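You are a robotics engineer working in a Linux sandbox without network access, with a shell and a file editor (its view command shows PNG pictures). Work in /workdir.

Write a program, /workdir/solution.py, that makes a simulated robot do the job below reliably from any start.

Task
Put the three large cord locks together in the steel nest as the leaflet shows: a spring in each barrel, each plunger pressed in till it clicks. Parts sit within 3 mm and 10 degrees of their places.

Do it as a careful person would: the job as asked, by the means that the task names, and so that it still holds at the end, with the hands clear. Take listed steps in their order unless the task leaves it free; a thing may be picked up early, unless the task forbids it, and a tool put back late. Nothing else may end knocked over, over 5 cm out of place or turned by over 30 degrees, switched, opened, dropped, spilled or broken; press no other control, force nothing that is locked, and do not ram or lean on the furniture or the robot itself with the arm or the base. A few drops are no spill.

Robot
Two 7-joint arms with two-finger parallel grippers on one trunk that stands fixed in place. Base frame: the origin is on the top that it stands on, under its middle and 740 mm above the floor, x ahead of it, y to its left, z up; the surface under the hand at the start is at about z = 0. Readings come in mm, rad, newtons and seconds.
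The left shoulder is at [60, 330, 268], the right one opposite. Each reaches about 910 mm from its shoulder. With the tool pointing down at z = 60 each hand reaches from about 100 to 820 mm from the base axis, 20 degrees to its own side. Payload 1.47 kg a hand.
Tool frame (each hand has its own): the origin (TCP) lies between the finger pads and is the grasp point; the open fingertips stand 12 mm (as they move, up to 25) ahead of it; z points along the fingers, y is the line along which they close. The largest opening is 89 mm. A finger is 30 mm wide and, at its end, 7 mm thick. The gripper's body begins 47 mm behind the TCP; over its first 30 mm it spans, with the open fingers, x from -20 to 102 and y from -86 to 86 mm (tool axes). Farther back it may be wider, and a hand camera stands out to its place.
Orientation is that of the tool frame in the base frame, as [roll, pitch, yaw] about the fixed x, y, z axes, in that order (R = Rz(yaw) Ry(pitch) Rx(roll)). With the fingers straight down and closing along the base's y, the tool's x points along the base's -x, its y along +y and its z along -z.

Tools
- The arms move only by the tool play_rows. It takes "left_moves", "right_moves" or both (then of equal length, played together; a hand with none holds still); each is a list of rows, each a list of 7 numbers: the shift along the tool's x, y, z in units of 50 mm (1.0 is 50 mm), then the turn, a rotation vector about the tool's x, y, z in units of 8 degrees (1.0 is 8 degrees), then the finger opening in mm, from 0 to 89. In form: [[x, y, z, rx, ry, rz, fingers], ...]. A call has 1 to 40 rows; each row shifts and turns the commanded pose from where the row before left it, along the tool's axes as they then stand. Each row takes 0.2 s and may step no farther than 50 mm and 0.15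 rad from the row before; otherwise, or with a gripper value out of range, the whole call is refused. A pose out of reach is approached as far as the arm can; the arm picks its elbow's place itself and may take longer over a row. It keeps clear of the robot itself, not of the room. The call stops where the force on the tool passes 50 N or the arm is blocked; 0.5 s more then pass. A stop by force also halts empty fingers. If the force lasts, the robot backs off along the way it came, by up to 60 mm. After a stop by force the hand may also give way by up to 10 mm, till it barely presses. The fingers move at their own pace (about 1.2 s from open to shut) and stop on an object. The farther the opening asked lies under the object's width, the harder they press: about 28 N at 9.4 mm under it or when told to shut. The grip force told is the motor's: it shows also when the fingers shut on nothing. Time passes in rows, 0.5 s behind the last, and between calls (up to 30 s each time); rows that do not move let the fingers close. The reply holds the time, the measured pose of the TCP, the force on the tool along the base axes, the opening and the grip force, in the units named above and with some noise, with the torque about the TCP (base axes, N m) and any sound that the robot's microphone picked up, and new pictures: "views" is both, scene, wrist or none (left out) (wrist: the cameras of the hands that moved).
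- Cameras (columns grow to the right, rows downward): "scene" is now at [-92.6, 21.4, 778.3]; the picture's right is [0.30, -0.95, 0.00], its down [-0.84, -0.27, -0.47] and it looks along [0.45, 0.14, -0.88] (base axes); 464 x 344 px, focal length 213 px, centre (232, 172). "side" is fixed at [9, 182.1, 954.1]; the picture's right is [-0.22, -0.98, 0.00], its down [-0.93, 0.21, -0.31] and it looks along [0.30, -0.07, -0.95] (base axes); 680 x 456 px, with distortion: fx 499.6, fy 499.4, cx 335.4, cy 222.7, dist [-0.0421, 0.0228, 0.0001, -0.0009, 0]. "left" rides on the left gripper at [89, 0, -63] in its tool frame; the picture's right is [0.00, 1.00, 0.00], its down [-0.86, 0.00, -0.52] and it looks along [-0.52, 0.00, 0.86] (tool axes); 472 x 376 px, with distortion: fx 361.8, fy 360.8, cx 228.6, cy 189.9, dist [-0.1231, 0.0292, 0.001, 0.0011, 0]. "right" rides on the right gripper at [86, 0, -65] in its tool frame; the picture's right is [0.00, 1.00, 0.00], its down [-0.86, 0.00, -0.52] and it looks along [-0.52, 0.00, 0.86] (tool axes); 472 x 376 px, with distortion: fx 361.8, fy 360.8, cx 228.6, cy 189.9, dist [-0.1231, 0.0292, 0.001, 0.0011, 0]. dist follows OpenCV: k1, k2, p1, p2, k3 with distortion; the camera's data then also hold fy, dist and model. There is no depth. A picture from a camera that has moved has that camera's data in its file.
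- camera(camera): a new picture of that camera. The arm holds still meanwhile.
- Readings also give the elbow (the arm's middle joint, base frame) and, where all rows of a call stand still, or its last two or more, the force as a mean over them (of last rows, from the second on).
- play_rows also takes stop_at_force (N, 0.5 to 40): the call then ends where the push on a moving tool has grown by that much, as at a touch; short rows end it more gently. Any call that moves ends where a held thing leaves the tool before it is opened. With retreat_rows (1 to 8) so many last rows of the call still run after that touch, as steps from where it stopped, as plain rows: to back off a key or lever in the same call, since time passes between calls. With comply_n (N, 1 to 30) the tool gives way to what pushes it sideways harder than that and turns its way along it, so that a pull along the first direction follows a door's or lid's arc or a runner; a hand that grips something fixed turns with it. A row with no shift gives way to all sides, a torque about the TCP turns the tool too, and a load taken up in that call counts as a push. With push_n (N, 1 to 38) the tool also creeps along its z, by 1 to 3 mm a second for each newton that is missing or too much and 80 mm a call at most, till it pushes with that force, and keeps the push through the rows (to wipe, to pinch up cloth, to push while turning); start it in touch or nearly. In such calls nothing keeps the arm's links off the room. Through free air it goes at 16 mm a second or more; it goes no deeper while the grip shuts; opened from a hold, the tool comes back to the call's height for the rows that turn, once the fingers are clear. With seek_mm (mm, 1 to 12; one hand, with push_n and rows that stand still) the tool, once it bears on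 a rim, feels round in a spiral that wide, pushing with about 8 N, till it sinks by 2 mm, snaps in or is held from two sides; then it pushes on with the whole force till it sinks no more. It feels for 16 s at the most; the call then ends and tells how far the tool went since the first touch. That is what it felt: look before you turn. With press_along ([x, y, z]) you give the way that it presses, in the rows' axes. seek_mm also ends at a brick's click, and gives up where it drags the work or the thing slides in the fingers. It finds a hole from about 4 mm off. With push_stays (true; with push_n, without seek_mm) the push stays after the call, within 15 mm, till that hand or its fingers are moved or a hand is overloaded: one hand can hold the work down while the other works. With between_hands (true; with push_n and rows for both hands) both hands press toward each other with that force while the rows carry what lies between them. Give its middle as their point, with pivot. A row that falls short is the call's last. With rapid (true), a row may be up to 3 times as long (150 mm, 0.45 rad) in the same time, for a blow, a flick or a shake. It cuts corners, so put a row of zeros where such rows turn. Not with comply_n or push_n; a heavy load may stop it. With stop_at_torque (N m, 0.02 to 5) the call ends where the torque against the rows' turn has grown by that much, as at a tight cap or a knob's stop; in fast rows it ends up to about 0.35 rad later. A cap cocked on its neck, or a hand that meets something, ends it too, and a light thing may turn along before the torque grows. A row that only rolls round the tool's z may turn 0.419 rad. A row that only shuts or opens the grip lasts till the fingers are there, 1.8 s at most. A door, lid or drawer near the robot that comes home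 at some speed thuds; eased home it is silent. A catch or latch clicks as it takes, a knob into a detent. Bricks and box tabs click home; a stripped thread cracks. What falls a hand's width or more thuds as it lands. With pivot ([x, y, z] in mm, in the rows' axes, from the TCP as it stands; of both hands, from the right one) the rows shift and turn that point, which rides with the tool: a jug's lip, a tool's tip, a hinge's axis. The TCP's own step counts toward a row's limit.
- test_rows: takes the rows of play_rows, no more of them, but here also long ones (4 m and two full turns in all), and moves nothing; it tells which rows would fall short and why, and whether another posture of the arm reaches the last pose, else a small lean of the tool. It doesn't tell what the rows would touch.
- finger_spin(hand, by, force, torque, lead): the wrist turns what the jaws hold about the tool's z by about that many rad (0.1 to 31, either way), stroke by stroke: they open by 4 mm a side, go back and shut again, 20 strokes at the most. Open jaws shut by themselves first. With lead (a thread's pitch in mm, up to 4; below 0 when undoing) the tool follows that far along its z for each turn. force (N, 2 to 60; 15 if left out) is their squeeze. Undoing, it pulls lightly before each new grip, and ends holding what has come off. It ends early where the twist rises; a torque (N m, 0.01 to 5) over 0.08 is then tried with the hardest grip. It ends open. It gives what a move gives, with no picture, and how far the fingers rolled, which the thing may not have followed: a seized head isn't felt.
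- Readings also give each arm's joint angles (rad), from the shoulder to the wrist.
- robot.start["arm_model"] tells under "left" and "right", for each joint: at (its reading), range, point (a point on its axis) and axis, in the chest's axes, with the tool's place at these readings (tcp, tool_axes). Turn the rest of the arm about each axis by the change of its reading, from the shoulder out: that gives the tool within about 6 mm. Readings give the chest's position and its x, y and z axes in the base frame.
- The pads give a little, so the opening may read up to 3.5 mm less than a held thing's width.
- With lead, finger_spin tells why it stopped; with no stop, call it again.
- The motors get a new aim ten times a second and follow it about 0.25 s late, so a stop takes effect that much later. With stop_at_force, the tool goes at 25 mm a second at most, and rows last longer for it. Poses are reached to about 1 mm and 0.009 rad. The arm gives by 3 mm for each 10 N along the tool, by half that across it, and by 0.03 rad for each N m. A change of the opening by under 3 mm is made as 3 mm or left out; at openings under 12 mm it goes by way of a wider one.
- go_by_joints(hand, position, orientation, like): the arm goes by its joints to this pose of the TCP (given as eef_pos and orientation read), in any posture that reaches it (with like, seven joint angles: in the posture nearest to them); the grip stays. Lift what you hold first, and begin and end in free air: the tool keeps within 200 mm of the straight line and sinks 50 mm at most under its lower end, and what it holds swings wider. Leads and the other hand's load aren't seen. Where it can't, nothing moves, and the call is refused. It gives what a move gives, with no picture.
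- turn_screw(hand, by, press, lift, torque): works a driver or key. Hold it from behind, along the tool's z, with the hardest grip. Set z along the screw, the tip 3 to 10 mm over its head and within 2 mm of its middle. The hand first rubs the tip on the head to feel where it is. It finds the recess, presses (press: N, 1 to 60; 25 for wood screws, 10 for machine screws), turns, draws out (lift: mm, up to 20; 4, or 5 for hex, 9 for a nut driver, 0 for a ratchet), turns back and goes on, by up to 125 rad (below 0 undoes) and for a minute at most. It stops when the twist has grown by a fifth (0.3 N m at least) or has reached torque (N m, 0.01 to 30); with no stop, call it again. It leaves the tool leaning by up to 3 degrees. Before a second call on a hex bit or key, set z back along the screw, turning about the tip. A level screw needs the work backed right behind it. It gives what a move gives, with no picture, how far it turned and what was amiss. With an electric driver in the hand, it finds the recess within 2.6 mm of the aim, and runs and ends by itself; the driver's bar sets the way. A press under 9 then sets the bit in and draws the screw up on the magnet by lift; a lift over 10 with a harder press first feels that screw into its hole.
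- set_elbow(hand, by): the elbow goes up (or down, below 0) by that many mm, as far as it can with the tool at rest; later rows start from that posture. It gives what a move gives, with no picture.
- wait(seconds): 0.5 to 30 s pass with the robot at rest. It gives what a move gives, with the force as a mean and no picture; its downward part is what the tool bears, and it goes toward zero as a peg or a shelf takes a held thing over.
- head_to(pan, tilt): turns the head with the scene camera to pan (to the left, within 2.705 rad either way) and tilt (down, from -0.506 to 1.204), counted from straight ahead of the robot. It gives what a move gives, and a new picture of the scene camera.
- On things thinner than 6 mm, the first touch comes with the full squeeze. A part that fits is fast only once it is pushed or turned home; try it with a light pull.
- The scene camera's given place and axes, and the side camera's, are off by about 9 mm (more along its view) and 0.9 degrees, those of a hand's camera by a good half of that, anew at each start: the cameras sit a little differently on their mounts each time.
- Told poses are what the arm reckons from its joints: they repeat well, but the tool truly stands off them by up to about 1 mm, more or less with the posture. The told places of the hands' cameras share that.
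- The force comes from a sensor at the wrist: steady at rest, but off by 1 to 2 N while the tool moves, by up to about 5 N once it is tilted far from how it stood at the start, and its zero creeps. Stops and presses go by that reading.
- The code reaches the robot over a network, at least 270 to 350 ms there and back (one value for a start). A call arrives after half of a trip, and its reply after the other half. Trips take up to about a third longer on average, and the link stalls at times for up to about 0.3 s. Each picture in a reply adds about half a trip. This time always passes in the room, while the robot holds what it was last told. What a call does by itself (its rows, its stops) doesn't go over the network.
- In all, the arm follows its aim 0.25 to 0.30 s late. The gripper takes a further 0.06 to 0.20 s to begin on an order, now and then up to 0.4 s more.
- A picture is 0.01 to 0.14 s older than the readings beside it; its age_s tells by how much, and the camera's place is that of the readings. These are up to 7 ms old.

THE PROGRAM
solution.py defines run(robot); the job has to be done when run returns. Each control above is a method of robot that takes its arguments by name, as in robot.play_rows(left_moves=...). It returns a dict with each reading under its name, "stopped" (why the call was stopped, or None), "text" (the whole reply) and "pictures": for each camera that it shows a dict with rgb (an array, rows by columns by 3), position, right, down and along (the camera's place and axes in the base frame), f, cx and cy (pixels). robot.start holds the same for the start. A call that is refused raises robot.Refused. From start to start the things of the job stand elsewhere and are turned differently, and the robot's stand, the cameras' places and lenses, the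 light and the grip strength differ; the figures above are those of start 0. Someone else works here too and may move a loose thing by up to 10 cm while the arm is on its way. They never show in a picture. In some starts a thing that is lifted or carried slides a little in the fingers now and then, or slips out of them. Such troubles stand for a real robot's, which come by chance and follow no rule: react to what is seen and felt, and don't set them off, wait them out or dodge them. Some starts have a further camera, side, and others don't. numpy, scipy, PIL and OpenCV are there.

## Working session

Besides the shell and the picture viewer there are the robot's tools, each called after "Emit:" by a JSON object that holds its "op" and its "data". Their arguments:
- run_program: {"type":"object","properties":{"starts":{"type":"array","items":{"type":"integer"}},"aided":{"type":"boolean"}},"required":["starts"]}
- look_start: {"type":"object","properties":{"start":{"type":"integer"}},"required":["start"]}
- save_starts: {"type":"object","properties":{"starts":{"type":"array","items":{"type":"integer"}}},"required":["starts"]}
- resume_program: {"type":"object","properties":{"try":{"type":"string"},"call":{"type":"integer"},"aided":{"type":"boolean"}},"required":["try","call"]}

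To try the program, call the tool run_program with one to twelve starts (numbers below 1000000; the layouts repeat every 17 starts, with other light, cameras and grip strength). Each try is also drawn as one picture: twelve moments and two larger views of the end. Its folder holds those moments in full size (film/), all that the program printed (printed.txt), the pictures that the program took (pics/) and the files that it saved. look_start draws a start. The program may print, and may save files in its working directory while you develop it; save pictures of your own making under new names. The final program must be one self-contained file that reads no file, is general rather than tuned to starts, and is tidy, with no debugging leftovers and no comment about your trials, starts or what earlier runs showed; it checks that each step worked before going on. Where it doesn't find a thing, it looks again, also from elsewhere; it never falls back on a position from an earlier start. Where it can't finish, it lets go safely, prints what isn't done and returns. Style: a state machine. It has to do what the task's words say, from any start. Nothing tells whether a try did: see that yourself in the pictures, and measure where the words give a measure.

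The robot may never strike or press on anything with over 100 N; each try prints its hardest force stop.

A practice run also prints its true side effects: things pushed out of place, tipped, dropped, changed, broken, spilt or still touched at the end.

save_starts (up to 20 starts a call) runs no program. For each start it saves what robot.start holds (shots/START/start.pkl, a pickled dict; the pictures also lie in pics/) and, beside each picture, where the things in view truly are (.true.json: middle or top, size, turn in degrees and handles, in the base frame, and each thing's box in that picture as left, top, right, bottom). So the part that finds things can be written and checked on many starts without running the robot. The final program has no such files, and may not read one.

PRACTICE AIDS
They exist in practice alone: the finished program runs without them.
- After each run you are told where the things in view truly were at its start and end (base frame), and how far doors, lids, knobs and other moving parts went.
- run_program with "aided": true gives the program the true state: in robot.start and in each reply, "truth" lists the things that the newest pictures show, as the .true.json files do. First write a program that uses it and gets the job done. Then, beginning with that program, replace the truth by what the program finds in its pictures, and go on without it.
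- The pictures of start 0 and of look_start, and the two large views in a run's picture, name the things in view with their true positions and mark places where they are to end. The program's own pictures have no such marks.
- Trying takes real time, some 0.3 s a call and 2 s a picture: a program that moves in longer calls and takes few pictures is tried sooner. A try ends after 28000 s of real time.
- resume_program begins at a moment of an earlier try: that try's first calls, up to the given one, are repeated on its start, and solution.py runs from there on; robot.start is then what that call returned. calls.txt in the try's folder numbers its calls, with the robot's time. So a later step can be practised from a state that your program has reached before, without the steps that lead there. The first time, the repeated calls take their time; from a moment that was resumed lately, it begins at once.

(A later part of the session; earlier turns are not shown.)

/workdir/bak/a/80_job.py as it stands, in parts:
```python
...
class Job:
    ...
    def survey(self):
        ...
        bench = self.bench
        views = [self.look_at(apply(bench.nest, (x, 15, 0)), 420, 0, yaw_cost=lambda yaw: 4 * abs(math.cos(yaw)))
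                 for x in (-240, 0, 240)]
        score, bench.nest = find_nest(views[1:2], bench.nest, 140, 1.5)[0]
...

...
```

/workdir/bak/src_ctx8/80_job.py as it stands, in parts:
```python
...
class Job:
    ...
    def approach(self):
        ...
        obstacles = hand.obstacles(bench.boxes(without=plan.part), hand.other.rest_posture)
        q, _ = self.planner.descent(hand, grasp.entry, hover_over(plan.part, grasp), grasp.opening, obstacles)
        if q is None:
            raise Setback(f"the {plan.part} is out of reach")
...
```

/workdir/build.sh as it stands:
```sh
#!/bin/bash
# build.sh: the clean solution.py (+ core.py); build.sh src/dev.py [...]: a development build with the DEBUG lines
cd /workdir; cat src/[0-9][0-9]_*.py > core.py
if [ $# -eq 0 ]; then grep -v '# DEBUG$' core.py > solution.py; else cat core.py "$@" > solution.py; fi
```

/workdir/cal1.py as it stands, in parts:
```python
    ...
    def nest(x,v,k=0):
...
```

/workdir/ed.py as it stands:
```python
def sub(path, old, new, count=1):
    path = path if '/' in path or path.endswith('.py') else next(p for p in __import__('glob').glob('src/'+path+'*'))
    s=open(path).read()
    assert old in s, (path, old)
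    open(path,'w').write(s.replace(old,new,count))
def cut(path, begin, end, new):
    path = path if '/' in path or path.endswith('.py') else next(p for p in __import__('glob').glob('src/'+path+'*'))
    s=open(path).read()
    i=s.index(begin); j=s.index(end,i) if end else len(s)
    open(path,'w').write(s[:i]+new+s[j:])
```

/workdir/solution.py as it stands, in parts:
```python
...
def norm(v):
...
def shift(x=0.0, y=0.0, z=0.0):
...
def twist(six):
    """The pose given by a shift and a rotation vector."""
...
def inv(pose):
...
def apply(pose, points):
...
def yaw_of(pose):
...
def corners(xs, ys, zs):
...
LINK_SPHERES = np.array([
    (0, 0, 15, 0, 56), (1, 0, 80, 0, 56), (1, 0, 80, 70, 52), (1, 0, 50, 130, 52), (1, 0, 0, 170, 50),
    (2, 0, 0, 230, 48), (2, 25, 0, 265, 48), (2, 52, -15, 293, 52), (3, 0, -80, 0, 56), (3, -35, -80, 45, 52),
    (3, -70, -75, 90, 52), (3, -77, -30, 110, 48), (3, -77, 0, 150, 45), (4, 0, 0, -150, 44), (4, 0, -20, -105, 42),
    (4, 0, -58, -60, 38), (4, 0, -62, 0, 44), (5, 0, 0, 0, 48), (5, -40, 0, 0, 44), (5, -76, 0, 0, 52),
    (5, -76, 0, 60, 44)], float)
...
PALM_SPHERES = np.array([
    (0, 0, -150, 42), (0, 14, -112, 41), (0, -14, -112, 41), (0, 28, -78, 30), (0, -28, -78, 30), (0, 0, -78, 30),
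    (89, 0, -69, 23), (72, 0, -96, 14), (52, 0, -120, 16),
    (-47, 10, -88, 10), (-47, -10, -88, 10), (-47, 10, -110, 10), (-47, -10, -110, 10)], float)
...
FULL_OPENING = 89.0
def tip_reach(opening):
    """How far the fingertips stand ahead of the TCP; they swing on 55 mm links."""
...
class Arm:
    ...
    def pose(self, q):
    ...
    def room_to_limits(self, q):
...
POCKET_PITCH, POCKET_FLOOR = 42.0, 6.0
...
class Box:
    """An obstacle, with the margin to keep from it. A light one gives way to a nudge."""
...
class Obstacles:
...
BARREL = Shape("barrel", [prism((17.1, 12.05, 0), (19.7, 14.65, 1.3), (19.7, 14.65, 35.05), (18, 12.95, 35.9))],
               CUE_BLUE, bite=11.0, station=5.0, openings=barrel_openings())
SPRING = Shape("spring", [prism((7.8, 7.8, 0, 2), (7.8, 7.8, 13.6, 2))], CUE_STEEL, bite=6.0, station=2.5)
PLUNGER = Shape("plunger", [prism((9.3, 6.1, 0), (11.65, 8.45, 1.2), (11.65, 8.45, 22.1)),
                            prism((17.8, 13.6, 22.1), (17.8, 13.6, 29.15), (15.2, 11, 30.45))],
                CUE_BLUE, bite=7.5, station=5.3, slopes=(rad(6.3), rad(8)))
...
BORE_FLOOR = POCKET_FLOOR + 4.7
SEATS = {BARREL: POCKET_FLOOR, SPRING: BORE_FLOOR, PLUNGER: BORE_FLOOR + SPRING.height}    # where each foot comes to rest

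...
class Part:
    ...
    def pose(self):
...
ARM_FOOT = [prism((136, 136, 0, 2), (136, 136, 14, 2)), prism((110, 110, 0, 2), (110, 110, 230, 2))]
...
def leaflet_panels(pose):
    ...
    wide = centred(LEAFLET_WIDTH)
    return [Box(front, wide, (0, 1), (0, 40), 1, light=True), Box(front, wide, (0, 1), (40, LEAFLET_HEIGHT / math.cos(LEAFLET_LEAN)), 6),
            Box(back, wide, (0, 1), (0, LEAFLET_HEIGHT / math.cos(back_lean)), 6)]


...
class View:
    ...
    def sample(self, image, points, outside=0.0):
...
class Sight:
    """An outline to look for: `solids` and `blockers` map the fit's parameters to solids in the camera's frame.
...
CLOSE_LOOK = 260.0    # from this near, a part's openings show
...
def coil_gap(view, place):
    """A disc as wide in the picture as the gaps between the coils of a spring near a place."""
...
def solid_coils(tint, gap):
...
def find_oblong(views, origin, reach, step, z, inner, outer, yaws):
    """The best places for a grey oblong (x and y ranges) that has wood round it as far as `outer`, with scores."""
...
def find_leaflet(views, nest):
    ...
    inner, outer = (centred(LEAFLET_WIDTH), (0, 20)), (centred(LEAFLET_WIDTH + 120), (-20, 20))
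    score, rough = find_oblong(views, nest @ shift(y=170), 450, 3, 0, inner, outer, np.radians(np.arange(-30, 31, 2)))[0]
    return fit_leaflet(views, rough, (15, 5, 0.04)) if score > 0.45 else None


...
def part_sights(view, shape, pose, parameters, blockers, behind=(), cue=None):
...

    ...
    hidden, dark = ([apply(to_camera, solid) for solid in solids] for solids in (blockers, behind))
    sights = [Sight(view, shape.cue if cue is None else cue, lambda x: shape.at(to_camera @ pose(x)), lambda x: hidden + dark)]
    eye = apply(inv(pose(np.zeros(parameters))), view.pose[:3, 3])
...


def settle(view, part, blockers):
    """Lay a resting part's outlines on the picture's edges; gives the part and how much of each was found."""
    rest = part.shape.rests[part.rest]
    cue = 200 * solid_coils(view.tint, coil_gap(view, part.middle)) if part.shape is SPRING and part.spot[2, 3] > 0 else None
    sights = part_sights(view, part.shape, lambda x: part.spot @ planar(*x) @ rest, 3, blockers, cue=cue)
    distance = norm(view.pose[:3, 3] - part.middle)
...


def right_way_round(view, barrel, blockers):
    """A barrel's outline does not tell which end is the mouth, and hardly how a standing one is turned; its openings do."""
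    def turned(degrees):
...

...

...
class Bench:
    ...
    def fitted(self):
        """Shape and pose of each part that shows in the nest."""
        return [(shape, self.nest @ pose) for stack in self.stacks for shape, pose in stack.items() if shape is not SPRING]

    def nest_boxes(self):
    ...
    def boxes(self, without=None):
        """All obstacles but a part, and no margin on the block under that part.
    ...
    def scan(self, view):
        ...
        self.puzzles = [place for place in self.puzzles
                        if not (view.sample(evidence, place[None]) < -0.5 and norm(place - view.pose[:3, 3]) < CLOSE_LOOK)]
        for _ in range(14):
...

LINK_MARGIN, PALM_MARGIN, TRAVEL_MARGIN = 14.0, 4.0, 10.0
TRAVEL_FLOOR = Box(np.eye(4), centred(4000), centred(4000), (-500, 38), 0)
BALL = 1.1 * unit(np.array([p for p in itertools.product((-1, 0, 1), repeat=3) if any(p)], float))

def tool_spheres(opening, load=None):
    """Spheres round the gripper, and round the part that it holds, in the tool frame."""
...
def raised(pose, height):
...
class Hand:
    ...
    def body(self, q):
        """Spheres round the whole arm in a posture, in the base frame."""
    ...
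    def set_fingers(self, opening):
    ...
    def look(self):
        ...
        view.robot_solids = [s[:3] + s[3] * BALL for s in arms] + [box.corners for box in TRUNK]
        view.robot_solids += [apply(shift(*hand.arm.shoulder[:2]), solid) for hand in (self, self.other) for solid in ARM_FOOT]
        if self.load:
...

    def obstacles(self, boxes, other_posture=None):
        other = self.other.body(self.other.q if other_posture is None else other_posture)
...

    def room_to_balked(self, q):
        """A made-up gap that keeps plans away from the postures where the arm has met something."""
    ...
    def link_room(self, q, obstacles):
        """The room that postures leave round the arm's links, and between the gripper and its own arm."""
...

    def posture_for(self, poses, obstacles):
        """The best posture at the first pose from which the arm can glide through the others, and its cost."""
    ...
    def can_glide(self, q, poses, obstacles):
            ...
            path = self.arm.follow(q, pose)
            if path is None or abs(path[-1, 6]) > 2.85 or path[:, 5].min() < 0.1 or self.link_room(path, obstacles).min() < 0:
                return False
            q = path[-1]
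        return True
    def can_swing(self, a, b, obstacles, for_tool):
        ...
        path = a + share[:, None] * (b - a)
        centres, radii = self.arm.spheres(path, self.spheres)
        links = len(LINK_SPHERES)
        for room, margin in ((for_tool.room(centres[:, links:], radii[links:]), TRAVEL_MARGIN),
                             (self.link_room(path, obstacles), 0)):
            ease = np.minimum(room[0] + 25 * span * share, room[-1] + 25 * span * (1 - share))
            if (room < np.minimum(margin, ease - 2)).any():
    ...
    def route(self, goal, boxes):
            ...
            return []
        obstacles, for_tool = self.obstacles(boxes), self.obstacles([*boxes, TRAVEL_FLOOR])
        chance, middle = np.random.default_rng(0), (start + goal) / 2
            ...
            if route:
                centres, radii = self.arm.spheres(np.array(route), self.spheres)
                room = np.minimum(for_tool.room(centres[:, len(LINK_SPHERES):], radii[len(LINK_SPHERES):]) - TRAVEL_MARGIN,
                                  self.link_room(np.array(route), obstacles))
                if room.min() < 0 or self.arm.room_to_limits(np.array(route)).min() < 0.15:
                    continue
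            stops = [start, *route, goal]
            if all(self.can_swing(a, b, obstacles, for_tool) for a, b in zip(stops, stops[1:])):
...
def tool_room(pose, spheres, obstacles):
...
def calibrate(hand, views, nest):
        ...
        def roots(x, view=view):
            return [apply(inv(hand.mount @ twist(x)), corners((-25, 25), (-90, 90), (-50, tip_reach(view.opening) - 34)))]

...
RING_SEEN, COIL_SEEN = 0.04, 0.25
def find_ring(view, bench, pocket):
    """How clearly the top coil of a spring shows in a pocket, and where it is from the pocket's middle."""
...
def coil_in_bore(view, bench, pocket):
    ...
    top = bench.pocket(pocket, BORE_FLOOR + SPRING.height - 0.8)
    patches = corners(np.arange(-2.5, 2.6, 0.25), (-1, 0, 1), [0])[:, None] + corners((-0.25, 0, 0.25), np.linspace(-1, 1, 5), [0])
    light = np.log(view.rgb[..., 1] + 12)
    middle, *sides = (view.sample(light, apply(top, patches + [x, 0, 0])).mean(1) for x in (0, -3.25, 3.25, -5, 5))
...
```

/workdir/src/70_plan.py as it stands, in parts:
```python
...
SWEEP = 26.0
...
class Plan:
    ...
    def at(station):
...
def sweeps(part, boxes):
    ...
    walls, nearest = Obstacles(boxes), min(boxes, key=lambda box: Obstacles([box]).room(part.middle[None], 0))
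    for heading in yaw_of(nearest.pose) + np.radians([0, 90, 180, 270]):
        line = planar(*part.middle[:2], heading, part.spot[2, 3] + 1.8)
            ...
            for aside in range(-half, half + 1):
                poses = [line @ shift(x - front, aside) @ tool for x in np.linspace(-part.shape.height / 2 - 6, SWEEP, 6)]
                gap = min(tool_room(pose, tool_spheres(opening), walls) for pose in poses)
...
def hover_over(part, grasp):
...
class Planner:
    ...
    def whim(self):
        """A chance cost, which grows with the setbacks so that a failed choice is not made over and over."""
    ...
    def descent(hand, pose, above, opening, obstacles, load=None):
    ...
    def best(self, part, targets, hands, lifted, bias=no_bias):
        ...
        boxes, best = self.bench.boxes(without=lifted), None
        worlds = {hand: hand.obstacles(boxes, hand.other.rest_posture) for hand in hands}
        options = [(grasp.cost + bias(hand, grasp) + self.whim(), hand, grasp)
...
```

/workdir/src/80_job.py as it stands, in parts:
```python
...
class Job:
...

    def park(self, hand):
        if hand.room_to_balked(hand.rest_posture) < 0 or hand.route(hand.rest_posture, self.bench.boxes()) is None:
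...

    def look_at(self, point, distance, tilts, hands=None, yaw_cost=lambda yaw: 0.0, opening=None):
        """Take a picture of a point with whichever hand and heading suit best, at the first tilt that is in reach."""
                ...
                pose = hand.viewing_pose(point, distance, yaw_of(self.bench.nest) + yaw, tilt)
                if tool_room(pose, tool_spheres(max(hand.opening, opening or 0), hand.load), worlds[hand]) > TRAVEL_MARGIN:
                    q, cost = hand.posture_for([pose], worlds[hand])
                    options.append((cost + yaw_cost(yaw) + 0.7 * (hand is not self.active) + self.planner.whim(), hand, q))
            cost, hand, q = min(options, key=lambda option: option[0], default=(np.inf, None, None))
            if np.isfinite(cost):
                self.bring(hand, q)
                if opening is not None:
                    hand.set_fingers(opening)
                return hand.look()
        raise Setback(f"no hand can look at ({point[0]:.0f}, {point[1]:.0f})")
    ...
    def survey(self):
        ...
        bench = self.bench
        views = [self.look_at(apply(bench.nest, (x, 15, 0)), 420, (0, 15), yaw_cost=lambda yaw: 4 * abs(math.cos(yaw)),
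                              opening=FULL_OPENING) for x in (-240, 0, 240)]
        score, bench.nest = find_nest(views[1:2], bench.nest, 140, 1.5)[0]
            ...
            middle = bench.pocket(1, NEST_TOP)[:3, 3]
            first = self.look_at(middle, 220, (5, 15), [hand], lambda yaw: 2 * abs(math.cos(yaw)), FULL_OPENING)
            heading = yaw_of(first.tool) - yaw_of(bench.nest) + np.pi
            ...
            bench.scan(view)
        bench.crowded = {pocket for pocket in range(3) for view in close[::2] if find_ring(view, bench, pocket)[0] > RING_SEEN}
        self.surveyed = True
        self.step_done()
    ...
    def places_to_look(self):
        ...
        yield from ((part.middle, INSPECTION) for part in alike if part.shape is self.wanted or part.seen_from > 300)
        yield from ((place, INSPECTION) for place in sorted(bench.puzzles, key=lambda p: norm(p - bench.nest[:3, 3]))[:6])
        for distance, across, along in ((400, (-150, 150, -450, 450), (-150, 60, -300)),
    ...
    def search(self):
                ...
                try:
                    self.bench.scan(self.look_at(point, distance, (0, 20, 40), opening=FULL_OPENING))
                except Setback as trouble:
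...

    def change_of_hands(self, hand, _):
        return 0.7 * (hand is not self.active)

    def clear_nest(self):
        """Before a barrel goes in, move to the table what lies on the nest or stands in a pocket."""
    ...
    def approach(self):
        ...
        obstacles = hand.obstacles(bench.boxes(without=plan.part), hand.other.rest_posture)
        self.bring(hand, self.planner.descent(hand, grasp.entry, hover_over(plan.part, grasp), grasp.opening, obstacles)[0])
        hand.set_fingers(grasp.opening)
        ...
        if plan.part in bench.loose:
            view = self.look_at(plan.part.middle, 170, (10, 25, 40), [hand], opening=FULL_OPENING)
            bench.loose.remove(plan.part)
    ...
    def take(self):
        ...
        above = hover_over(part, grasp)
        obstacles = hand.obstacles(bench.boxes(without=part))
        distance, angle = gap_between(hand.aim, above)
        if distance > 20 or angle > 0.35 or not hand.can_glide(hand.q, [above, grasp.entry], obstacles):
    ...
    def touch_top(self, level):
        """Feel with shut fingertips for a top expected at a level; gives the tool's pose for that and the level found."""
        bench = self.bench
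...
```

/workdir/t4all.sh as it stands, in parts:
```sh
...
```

```bash
cd /workdir && python3 - <<'E'
from ed import *
import re,glob
for f in ('src/70_plan.py','src/80_job.py'):
    s=open(f).read()
    s=s.replace('obstacles = hand.obstacles(bench.boxes(without=part))\n','obstacles = hand.obstacles_now(bench.boxes(without=part))\n')
    s=s.replace(', hand.other.rest_posture)',')')
    open(f,'w').write(s)
cut('60','    def obstacles(self, boxes','    def room_to_balked','''    def obstacles_now(self, boxes):
        return Obstacles([*boxes, self.other.foot], self.other.body(self.other.q) + ARM_MARGIN)

    def obstacles(self, boxes):
        """What is in this arm's way once the other one has gone to rest."""
        return Obstacles([*boxes, self.other.foot], self.other.body(self.other.rest_posture) + ARM_MARGIN)

''')
sub('60','''LINK_MARGIN, PALM_MARGIN, TRAVEL_MARGIN = 14.0, 4.0, 10.0
''','''LINK_MARGIN, PALM_MARGIN, TRAVEL_MARGIN = 14.0, 4.0, 10.0
ARM_MARGIN = np.array([0, 0, 0, 8])    # added to the other arm's spheres
''')
sub('60','self.obstacles(boxes), self.obstacles([*boxes, TRAVEL_FLOOR])','self.obstacles_now(boxes), self.obstacles_now([*boxes, TRAVEL_FLOOR])')
sub('25','''SEATS = {BARREL: POCKET_FLOOR, SPRING: BORE_FLOOR, PLUNGER: BORE_FLOOR + SPRING.height}    # where each foot comes to rest''','''SEATS = {BARREL: POCKET_FLOOR, SPRING: BORE_FLOOR, PLUNGER: BORE_FLOOR + SPRING.height}    # where each foot rests''')
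sub('25','''(0, 40), 1, light=True), Box(front''','''(0, 40), 1, light=True),
            Box(front''')
sub('40','''    score, rough = find_oblong(views, nest @ shift(y=170), 450, 3, 0, inner, outer, np.radians(np.arange(-30, 31, 2)))[0]''','''    yaws = np.radians(np.arange(-30, 31, 2))
    score, rough = find_oblong(views, nest @ shift(y=170), 450, 3, 0, inner, outer, yaws)[0]''')
sub('40','''    sights = [Sight(view, shape.cue if cue is None else cue, lambda x: shape.at(to_camera @ pose(x)), lambda x: hidden + dark)]''','''    cue = shape.cue if cue is None else cue
    sights = [Sight(view, cue, lambda x: shape.at(to_camera @ pose(x)), lambda x: hidden + dark)]''')
sub('40','''    rest = part.shape.rests[part.rest]
    cue = 200 * solid_coils(view.tint, coil_gap(view, part.middle)) if part.shape is SPRING and part.spot[2, 3] > 0 else None
''','''    rest, cue = part.shape.rests[part.rest], None
    if part.shape is SPRING and part.spot[2, 3] > 0:
        cue = 200 * solid_coils(view.tint, coil_gap(view, part.middle))
''')
sub('40','''"""A barrel's outline does not tell which end is the mouth, and hardly how a standing one is turned; its openings do."""''','''"""Tell by a barrel's openings what its outline does not: which end is the mouth, and just how it is turned."""''')
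sub('50','''        return [(shape, self.nest @ pose) for stack in self.stacks for shape, pose in stack.items() if shape is not SPRING]''','''        return [(shape, self.nest @ pose)
                for stack in self.stacks for shape, pose in stack.items() if shape is not SPRING]''')
sub('50','''                        if not (view.sample(evidence, place[None]) < -0.5 and norm(place - view.pose[:3, 3]) < CLOSE_LOOK)]''','''                        if view.sample(evidence, place[None]) >= -0.5 or norm(place - view.pose[:3, 3]) >= CLOSE_LOOK]''')
sub('60','''        view.robot_solids += [apply(shift(*hand.arm.shoulder[:2]), solid) for hand in (self, self.other) for solid in ARM_FOOT]''','''        view.robot_solids += [solid + hand.arm.shoulder * [1, 1, 0] for hand in (self, self.other) for solid in ARM_FOOT]''')
sub('60','''            if path is None or abs(path[-1, 6]) > 2.85 or path[:, 5].min() < 0.1 or self.link_room(path, obstacles).min() < 0:
                return False
''','''            if path is None or abs(path[-1, 6]) > 2.85 or path[:, 5].min() < 0.1:
                return False
            if self.link_room(path, obstacles).min() < 0:
                return False
''')
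sub('60','''                centres, radii = self.arm.spheres(np.array(route), self.spheres)
                room = np.minimum(for_tool.room(centres[:, len(LINK_SPHERES):], radii[len(LINK_SPHERES):]) - TRAVEL_MARGIN,
                                  self.link_room(np.array(route), obstacles))
                if room.min() < 0 or self.arm.room_to_limits(np.array(route)).min() < 0.15:
                    continue
''','''                postures = np.array(route)
                room = np.minimum(self.tool_room(postures, for_tool) - TRAVEL_MARGIN, self.link_room(postures, obstacles))
                if room.min() < 0 or self.arm.room_to_limits(postures).min() < 0.15:
                    continue
''')
sub('60','''        centres, radii = self.arm.spheres(path, self.spheres)
        links = len(LINK_SPHERES)
        for room, margin in ((for_tool.room(centres[:, links:], radii[links:]), TRAVEL_MARGIN),
                             (self.link_room(path, obstacles), 0)):
''','''        for room, margin in ((self.tool_room(path, for_tool), TRAVEL_MARGIN), (self.link_room(path, obstacles), 0)):
''')
sub('60','''    def posture_for(self''','''    def gripper_room(self, q, obstacles):
        """The room that postures leave round the gripper and its load."""
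        centres, radii = self.arm.spheres(q, self.spheres)
        return obstacles.room(centres[:, len(LINK_SPHERES):], radii[len(LINK_SPHERES):])

    def posture_for(self''')
sub('60','''room = np.minimum(self.tool_room(postures, for_tool) - TRAVEL_MARGIN, self.link_room(postures, obstacles))
                if room.min() < 0 or''','''room = np.r_[self.gripper_room(postures, for_tool) - TRAVEL_MARGIN, self.link_room(postures, obstacles)]
                if room.min() < 0 or''')
sub('60','self.tool_room(path','self.gripper_room(path')
sub('65','''            return [apply(inv(hand.mount @ twist(x)), corners((-25, 25), (-90, 90), (-50, tip_reach(view.opening) - 34)))]''','''            block = corners((-25, 25), (-90, 90), (-50, tip_reach(view.opening) - 34))
            return [apply(inv(hand.mount @ twist(x)), block)]''')
sub('65','''    patches = corners(np.arange(-2.5, 2.6, 0.25), (-1, 0, 1), [0])[:, None] + corners((-0.25, 0, 0.25), np.linspace(-1, 1, 5), [0])
''','''    patch = corners((-0.25, 0, 0.25), np.linspace(-1, 1, 5), [0])
    patches = corners(np.arange(-2.5, 2.6, 0.25), (-1, 0, 1), [0])[:, None] + patch
''')
sub('70','''                poses = [line @ shift(x - front, aside) @ tool for x in np.linspace(-part.shape.height / 2 - 6, SWEEP, 6)]''','''                poses = [line @ shift(x - front, aside) @ tool for x in stations]''')
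sub('70','''    for heading in yaw_of(nearest.pose)''','''    stations = np.linspace(-part.shape.height / 2 - 6, SWEEP, 6)
    for heading in yaw_of(nearest.pose)''')
sub('80','''                if tool_room(pose, tool_spheres(max(hand.opening, opening or 0), hand.load), worlds[hand]) > TRAVEL_MARGIN:
                    q, cost = hand.posture_for([pose], worlds[hand])
                    options.append((cost + yaw_cost(yaw) + 0.7 * (hand is not self.active) + self.planner.whim(), hand, q))
''','''                if tool_room(pose, tool_spheres(max(hand.opening, opening)), worlds[hand]) > TRAVEL_MARGIN:
                    q, cost = hand.posture_for([pose], worlds[hand])
                    options.append((cost + yaw_cost(yaw) + self.change_of_hands(hand) + self.planner.whim(), hand, q))
''')
sub('80','''yaw_cost=lambda yaw: 0.0, opening=None):''','''yaw_cost=lambda yaw: 0.0, opening=FULL_OPENING):''')
sub('80','''                if opening is not None:
                    hand.set_fingers(opening)
''','''                hand.set_fingers(opening)
''')
s=open('src/80_job.py').read()
s=s.replace(', opening=FULL_OPENING))','))').replace('[hand], opening=FULL_OPENING)','[hand])').replace('''yaw_cost=lambda yaw: 4 * abs(math.cos(yaw)),
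                              opening=FULL_OPENING) for x in (-240, 0, 240)]''','''yaw_cost=lambda yaw: 4 * abs(math.cos(yaw)))
                 for x in (-240, 0, 240)]''').replace('2 * abs(math.cos(yaw)), FULL_OPENING)','2 * abs(math.cos(yaw)))')
open('src/80_job.py','w').write(s)
sub('80','''    def change_of_hands(self, hand, _):
        return 0.7 * (hand is not self.active)

''','')
sub('80','''    def park(self, hand):''','''    def change_of_hands(self, hand, _grasp=None):
        """The cost of going on with the other hand."""
        return 0.7 * (hand is not self.active)

    def park(self, hand):''')
sub('80','''            obstacles = hand.obstacles(self.bench.boxes())
            spheres = tool_spheres(opening)
            if tool_room(pose, spheres[:len(PALM_SPHERES)], obstacles) > 5 and tool_room(raised(pose, height), spheres, obstacles) > 5:
                q, cost = hand.posture_for([raised(pose, height), raised(pose, -10)], obstacles)
                options.append((cost + 1.5 * (hand is not self.active) + self.planner.whim(), hand, pose, q))
''','''            obstacles, spheres, above = hand.obstacles(self.bench.boxes()), tool_spheres(opening), raised(pose, height)
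            if min(tool_room(pose, spheres[:len(PALM_SPHERES)], obstacles), tool_room(above, spheres, obstacles)) > 5:
                q, cost = hand.posture_for([above, raised(pose, -10)], obstacles)
                options.append((cost + 2 * self.change_of_hands(hand) + self.planner.whim(), hand, pose, q))
''')
sub('80','''        bench.crowded = {pocket for pocket in range(3) for view in close[::2] if find_ring(view, bench, pocket)[0] > RING_SEEN}''','''        bench.crowded = {pocket for pocket in range(3) for view in close[::2]
                         if find_ring(view, bench, pocket)[0] > RING_SEEN}''')
sub('80','''        yield from ((place, INSPECTION) for place in sorted(bench.puzzles, key=lambda p: norm(p - bench.nest[:3, 3]))[:6])''','''        puzzles = sorted(bench.puzzles, key=lambda place: norm(place - bench.nest[:3, 3]))
        yield from ((place, INSPECTION) for place in puzzles[:6])''')
sub('80','''        self.bring(hand, self.planner.descent(hand, grasp.entry, hover_over(plan.part, grasp), grasp.opening, obstacles)[0])''','''        q, _ = self.planner.descent(hand, grasp.entry, hover_over(plan.part, grasp), grasp.opening, obstacles)
        self.bring(hand, q)''')
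sub('80','''"""Feel with shut fingertips for a top expected at a level; gives the tool's pose for that and the level found."""''','''"""Feel with shut fingers for a top expected at a level; gives the tool's pose for that and the level found."""''')
E
./build.sh; python3 lint.py 120 | grep long | awk '{print $2}' | while read n; do sed -n "${n}p" solution.py; done; python3 lint.py 200; grep -n "look_at(" solution.py; grep -n "obstacles(" solution.py
```

```text
        view.robot_solids += [solid + hand.arm.shoulder * [1, 1, 0] for hand in (self, self.other) for solid in ARM_FOOT]
unused local no_bias _hand
unused local no_bias _grasp
unused def __str__
unused local change_of_hands _grasp
undefined set() 2427 lines
1895:    def look_at(self, point, distance, tilts, hands=None, yaw_cost=lambda yaw: 0.0, opening=FULL_OPENING):
1975:        views = [self.look_at(apply(bench.nest, (x, 15, 0)), 420, (0, 15), yaw_cost=lambda yaw: 4 * abs(math.cos(yaw)))
1984:            first = self.look_at(middle, 220, (5, 15), [hand], lambda yaw: 2 * abs(math.cos(yaw)))
1986:            second = self.look_at(middle, 190, (31, 20), [hand], lambda yaw: 2 * abs(math.cos(yaw - heading)), 24)
2019:                    self.bench.scan(self.look_at(point, distance, (0, 20, 40)))
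2089:                    bench.scan(self.look_at(mouth[:3, 3], 220, (0, 20)))
2154:            view = self.look_at(plan.part.middle, 170, (10, 25, 40), [hand])
2299:            view = self.look_at(bench.pocket(self.pocket, MOUTH)[:3, 3], 165, (0, 6), yaw_cost=novelty, opening=60)
2382:            self.bench.scan(self.look_at(place, 330, (0, 20, 40)))
1216:    def obstacles(self, boxes):
1659:        worlds = {hand: hand.obstacles(boxes) for hand in hands}
1716:        obstacles = hand.obstacles(self.bench.boxes())
1728:        worlds = {hand: hand.obstacles(boxes) for hand in self.hands}
1897:        worlds = {hand: hand.obstacles(self.bench.boxes()) for hand in hands or self.hands}
1916:            obstacles, spheres, above = hand.obstacles(self.bench.boxes()), tool_spheres(opening), raised(pose, height)
2148:        obstacles = hand.obstacles(bench.boxes(without=plan.part))
2209:        release, q, _ = self.planner.landing(hand, hand.load, plan.target, hand.obstacles(bench.boxes()))
```

```bash
cd /workdir && python3 - <<'E'
from ed import *
sub('60','''        view.robot_solids += [solid + hand.arm.shoulder * [1, 1, 0] for hand in (self, self.other) for solid in ARM_FOOT]''','''        view.robot_solids += [solid + [*hand.arm.shoulder[:2], 0] for hand in (self, self.other) for solid in ARM_FOOT]''')
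E
./build.sh; python3 lint.py 120; bash t4all.sh 2>&1 | head -60
```

```text
unused local no_bias _hand
unused local no_bias _grasp
unused def __str__
unused local change_of_hands _grasp
undefined set() 2427 lines
0 l 8
   plunger (flat) at (442, 247) left cost 1.5 grasp 0.0 w 18 tilt 0 STAGED plunger (flat) at (268, 125) 1.0 2.6s
1 l 7
   plunger (flat) at (346, -219) left cost 2.6 grasp 0.9 w 18 tilt 20 STAGED plunger (flat) at (168, -205) 1.0 3.0s
   plunger (flat) at (216, -55) left cost 4.5 grasp 0.9 w 18 tilt 20 STAGED plunger (flat) at (168, -205) 2.5 3.3s
2 l 9
   plunger (flat) at (374, -286) right cost 4.0 grasp 2.0 w 18 tilt 45  0.2s
   plunger (flat) at (607, -268) right cost 2.8 grasp 2.0 w 18 tilt 45  0.2s
   plunger (flat) at (273, -120) left cost 1.7 grasp 0.1 w 18 tilt 0 STAGED plunger (flat) at (313, -217) 1.1 2.5s
3 l 9
   plunger (flat) at (387, -264) right cost 2.5 grasp 0.8 w 18 tilt 40  0.1s
   plunger (flat) at (326, -156) right cost 3.9 grasp 0.0 w 18 tilt 55  0.1s
4 l 7
   plunger (flat) at (201, -160) left cost 4.5 grasp 2.1 w 30 tilt 20 STAGED plunger (flat) at (168, -175) 1.3 4.1s
   plunger (flat) at (191, -271) left cost 6.2 grasp 1.3 w 18 tilt 32 STAGED plunger (flat) at (168, -205) 3.7 2.2s
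5 l 8
   plunger (flat) at (300, 125) left cost 2.7 grasp 1.4 w 12 tilt 0 STAGED plunger (flat) at (348, 125) 0.9 2.0s
   plunger (flat) at (194, 83) left cost 1.5 grasp 0.0 w 18 tilt 0 STAGED plunger (flat) at (348, 125) 0.9 1.7s
6 l 9
   plunger (flat) at (468, -98) left cost 3.1 grasp 0.8 w 18 tilt 40  0.1s
   plunger (flat) at (355, -23) right cost 3.1 grasp 0.8 w 18 tilt 40  0.1s
7 l 8
   plunger (flat) at (449, 187) right cost 1.0 grasp 0.0 w 18 tilt 0 STAGED plunger (flat) at (448, 125) 0.7 2.0s
   plunger (flat) at (245, 163) left cost 2.7 grasp 0.8 w 18 tilt 40  0.2s
8 l 9
   plunger (flat) at (327, -238) right cost 1.7 grasp 0.0 w 18 tilt 0 STAGED plunger (flat) at (313, -217) 1.0 2.3s
9 l 8
   plunger (flat) at (442, -129) left cost 3.5 grasp 1.3 w 18 tilt 40  0.1s
   plunger (flat) at (471, -81) left cost 2.6 grasp 0.8 w 18 tilt 40  0.1s
10  9
   barrel (upright) at (108, 26) right cost 3.1 grasp 2.5 w 20 tilt 15  0.1s
   spring (upright) at (443, -218) right cost 2.9 grasp 2.5 w 8 tilt 0  0.1s
   plunger (flat) at (282, -94) left cost 3.0 grasp 1.4 w 12 tilt 0 STAGED plunger (flat) at (313, -217) 1.0 2.0s
11  9
   plunger (flat) at (178, -20) left cost 2.9 grasp 0.3 w 18 tilt 47  0.2s
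12  8
   spring (upright) at (449, -154) right cost 4.9 grasp 4.5 w 8 tilt 0  3.6s
   plunger (flat) at (457, 206) right cost 1.2 grasp 0.0 w 18 tilt 0 STAGED plunger (flat) at (268, 155) 1.0 2.1s
   plunger (flat) at (323, 67) right cost 3.1 grasp 1.8 w 30 tilt 0 STAGED plunger (flat) at (268, 125) 1.0 2.2s
13  7
   plunger (flat) at (435, 45) left cost 2.5 grasp 0.8 w 18 tilt 40  0.1s
14  8
   plunger (flat) at (346, -67) right cost 1.5 grasp 0.0 w 18 tilt 0 STAGED plunger (flat) at (441, -90) 0.6 1.9s
15  9
   barrel (edge) at (249, -1) left cost 1.5 grasp 0.0 w 15 tilt 0 STAGED barrel (edge) at (271, -175) 1.2 2.8s
   plunger (flat) at (593, -228) right cost 1.7 grasp 0.0 w 18 tilt 0 STAGED plunger (flat) at (441, -90) 0.7 1.7s
   plunger (flat) at (340, -222) right cost 4.2 grasp 0.8 w 18 tilt 40  0.1s
16  9
   plunger (flat) at (230, -498) right cost 3.1 grasp 0.3 w 18 tilt 47 STAGED plunger (flat) at (218, -225) 1.6 2.9s
   plunger (flat) at (367, -325) left cost 4.1 grasp 0.9 w 18 tilt 20 STAGED plunger (flat) at (218, -225) 2.3 2.3s
```

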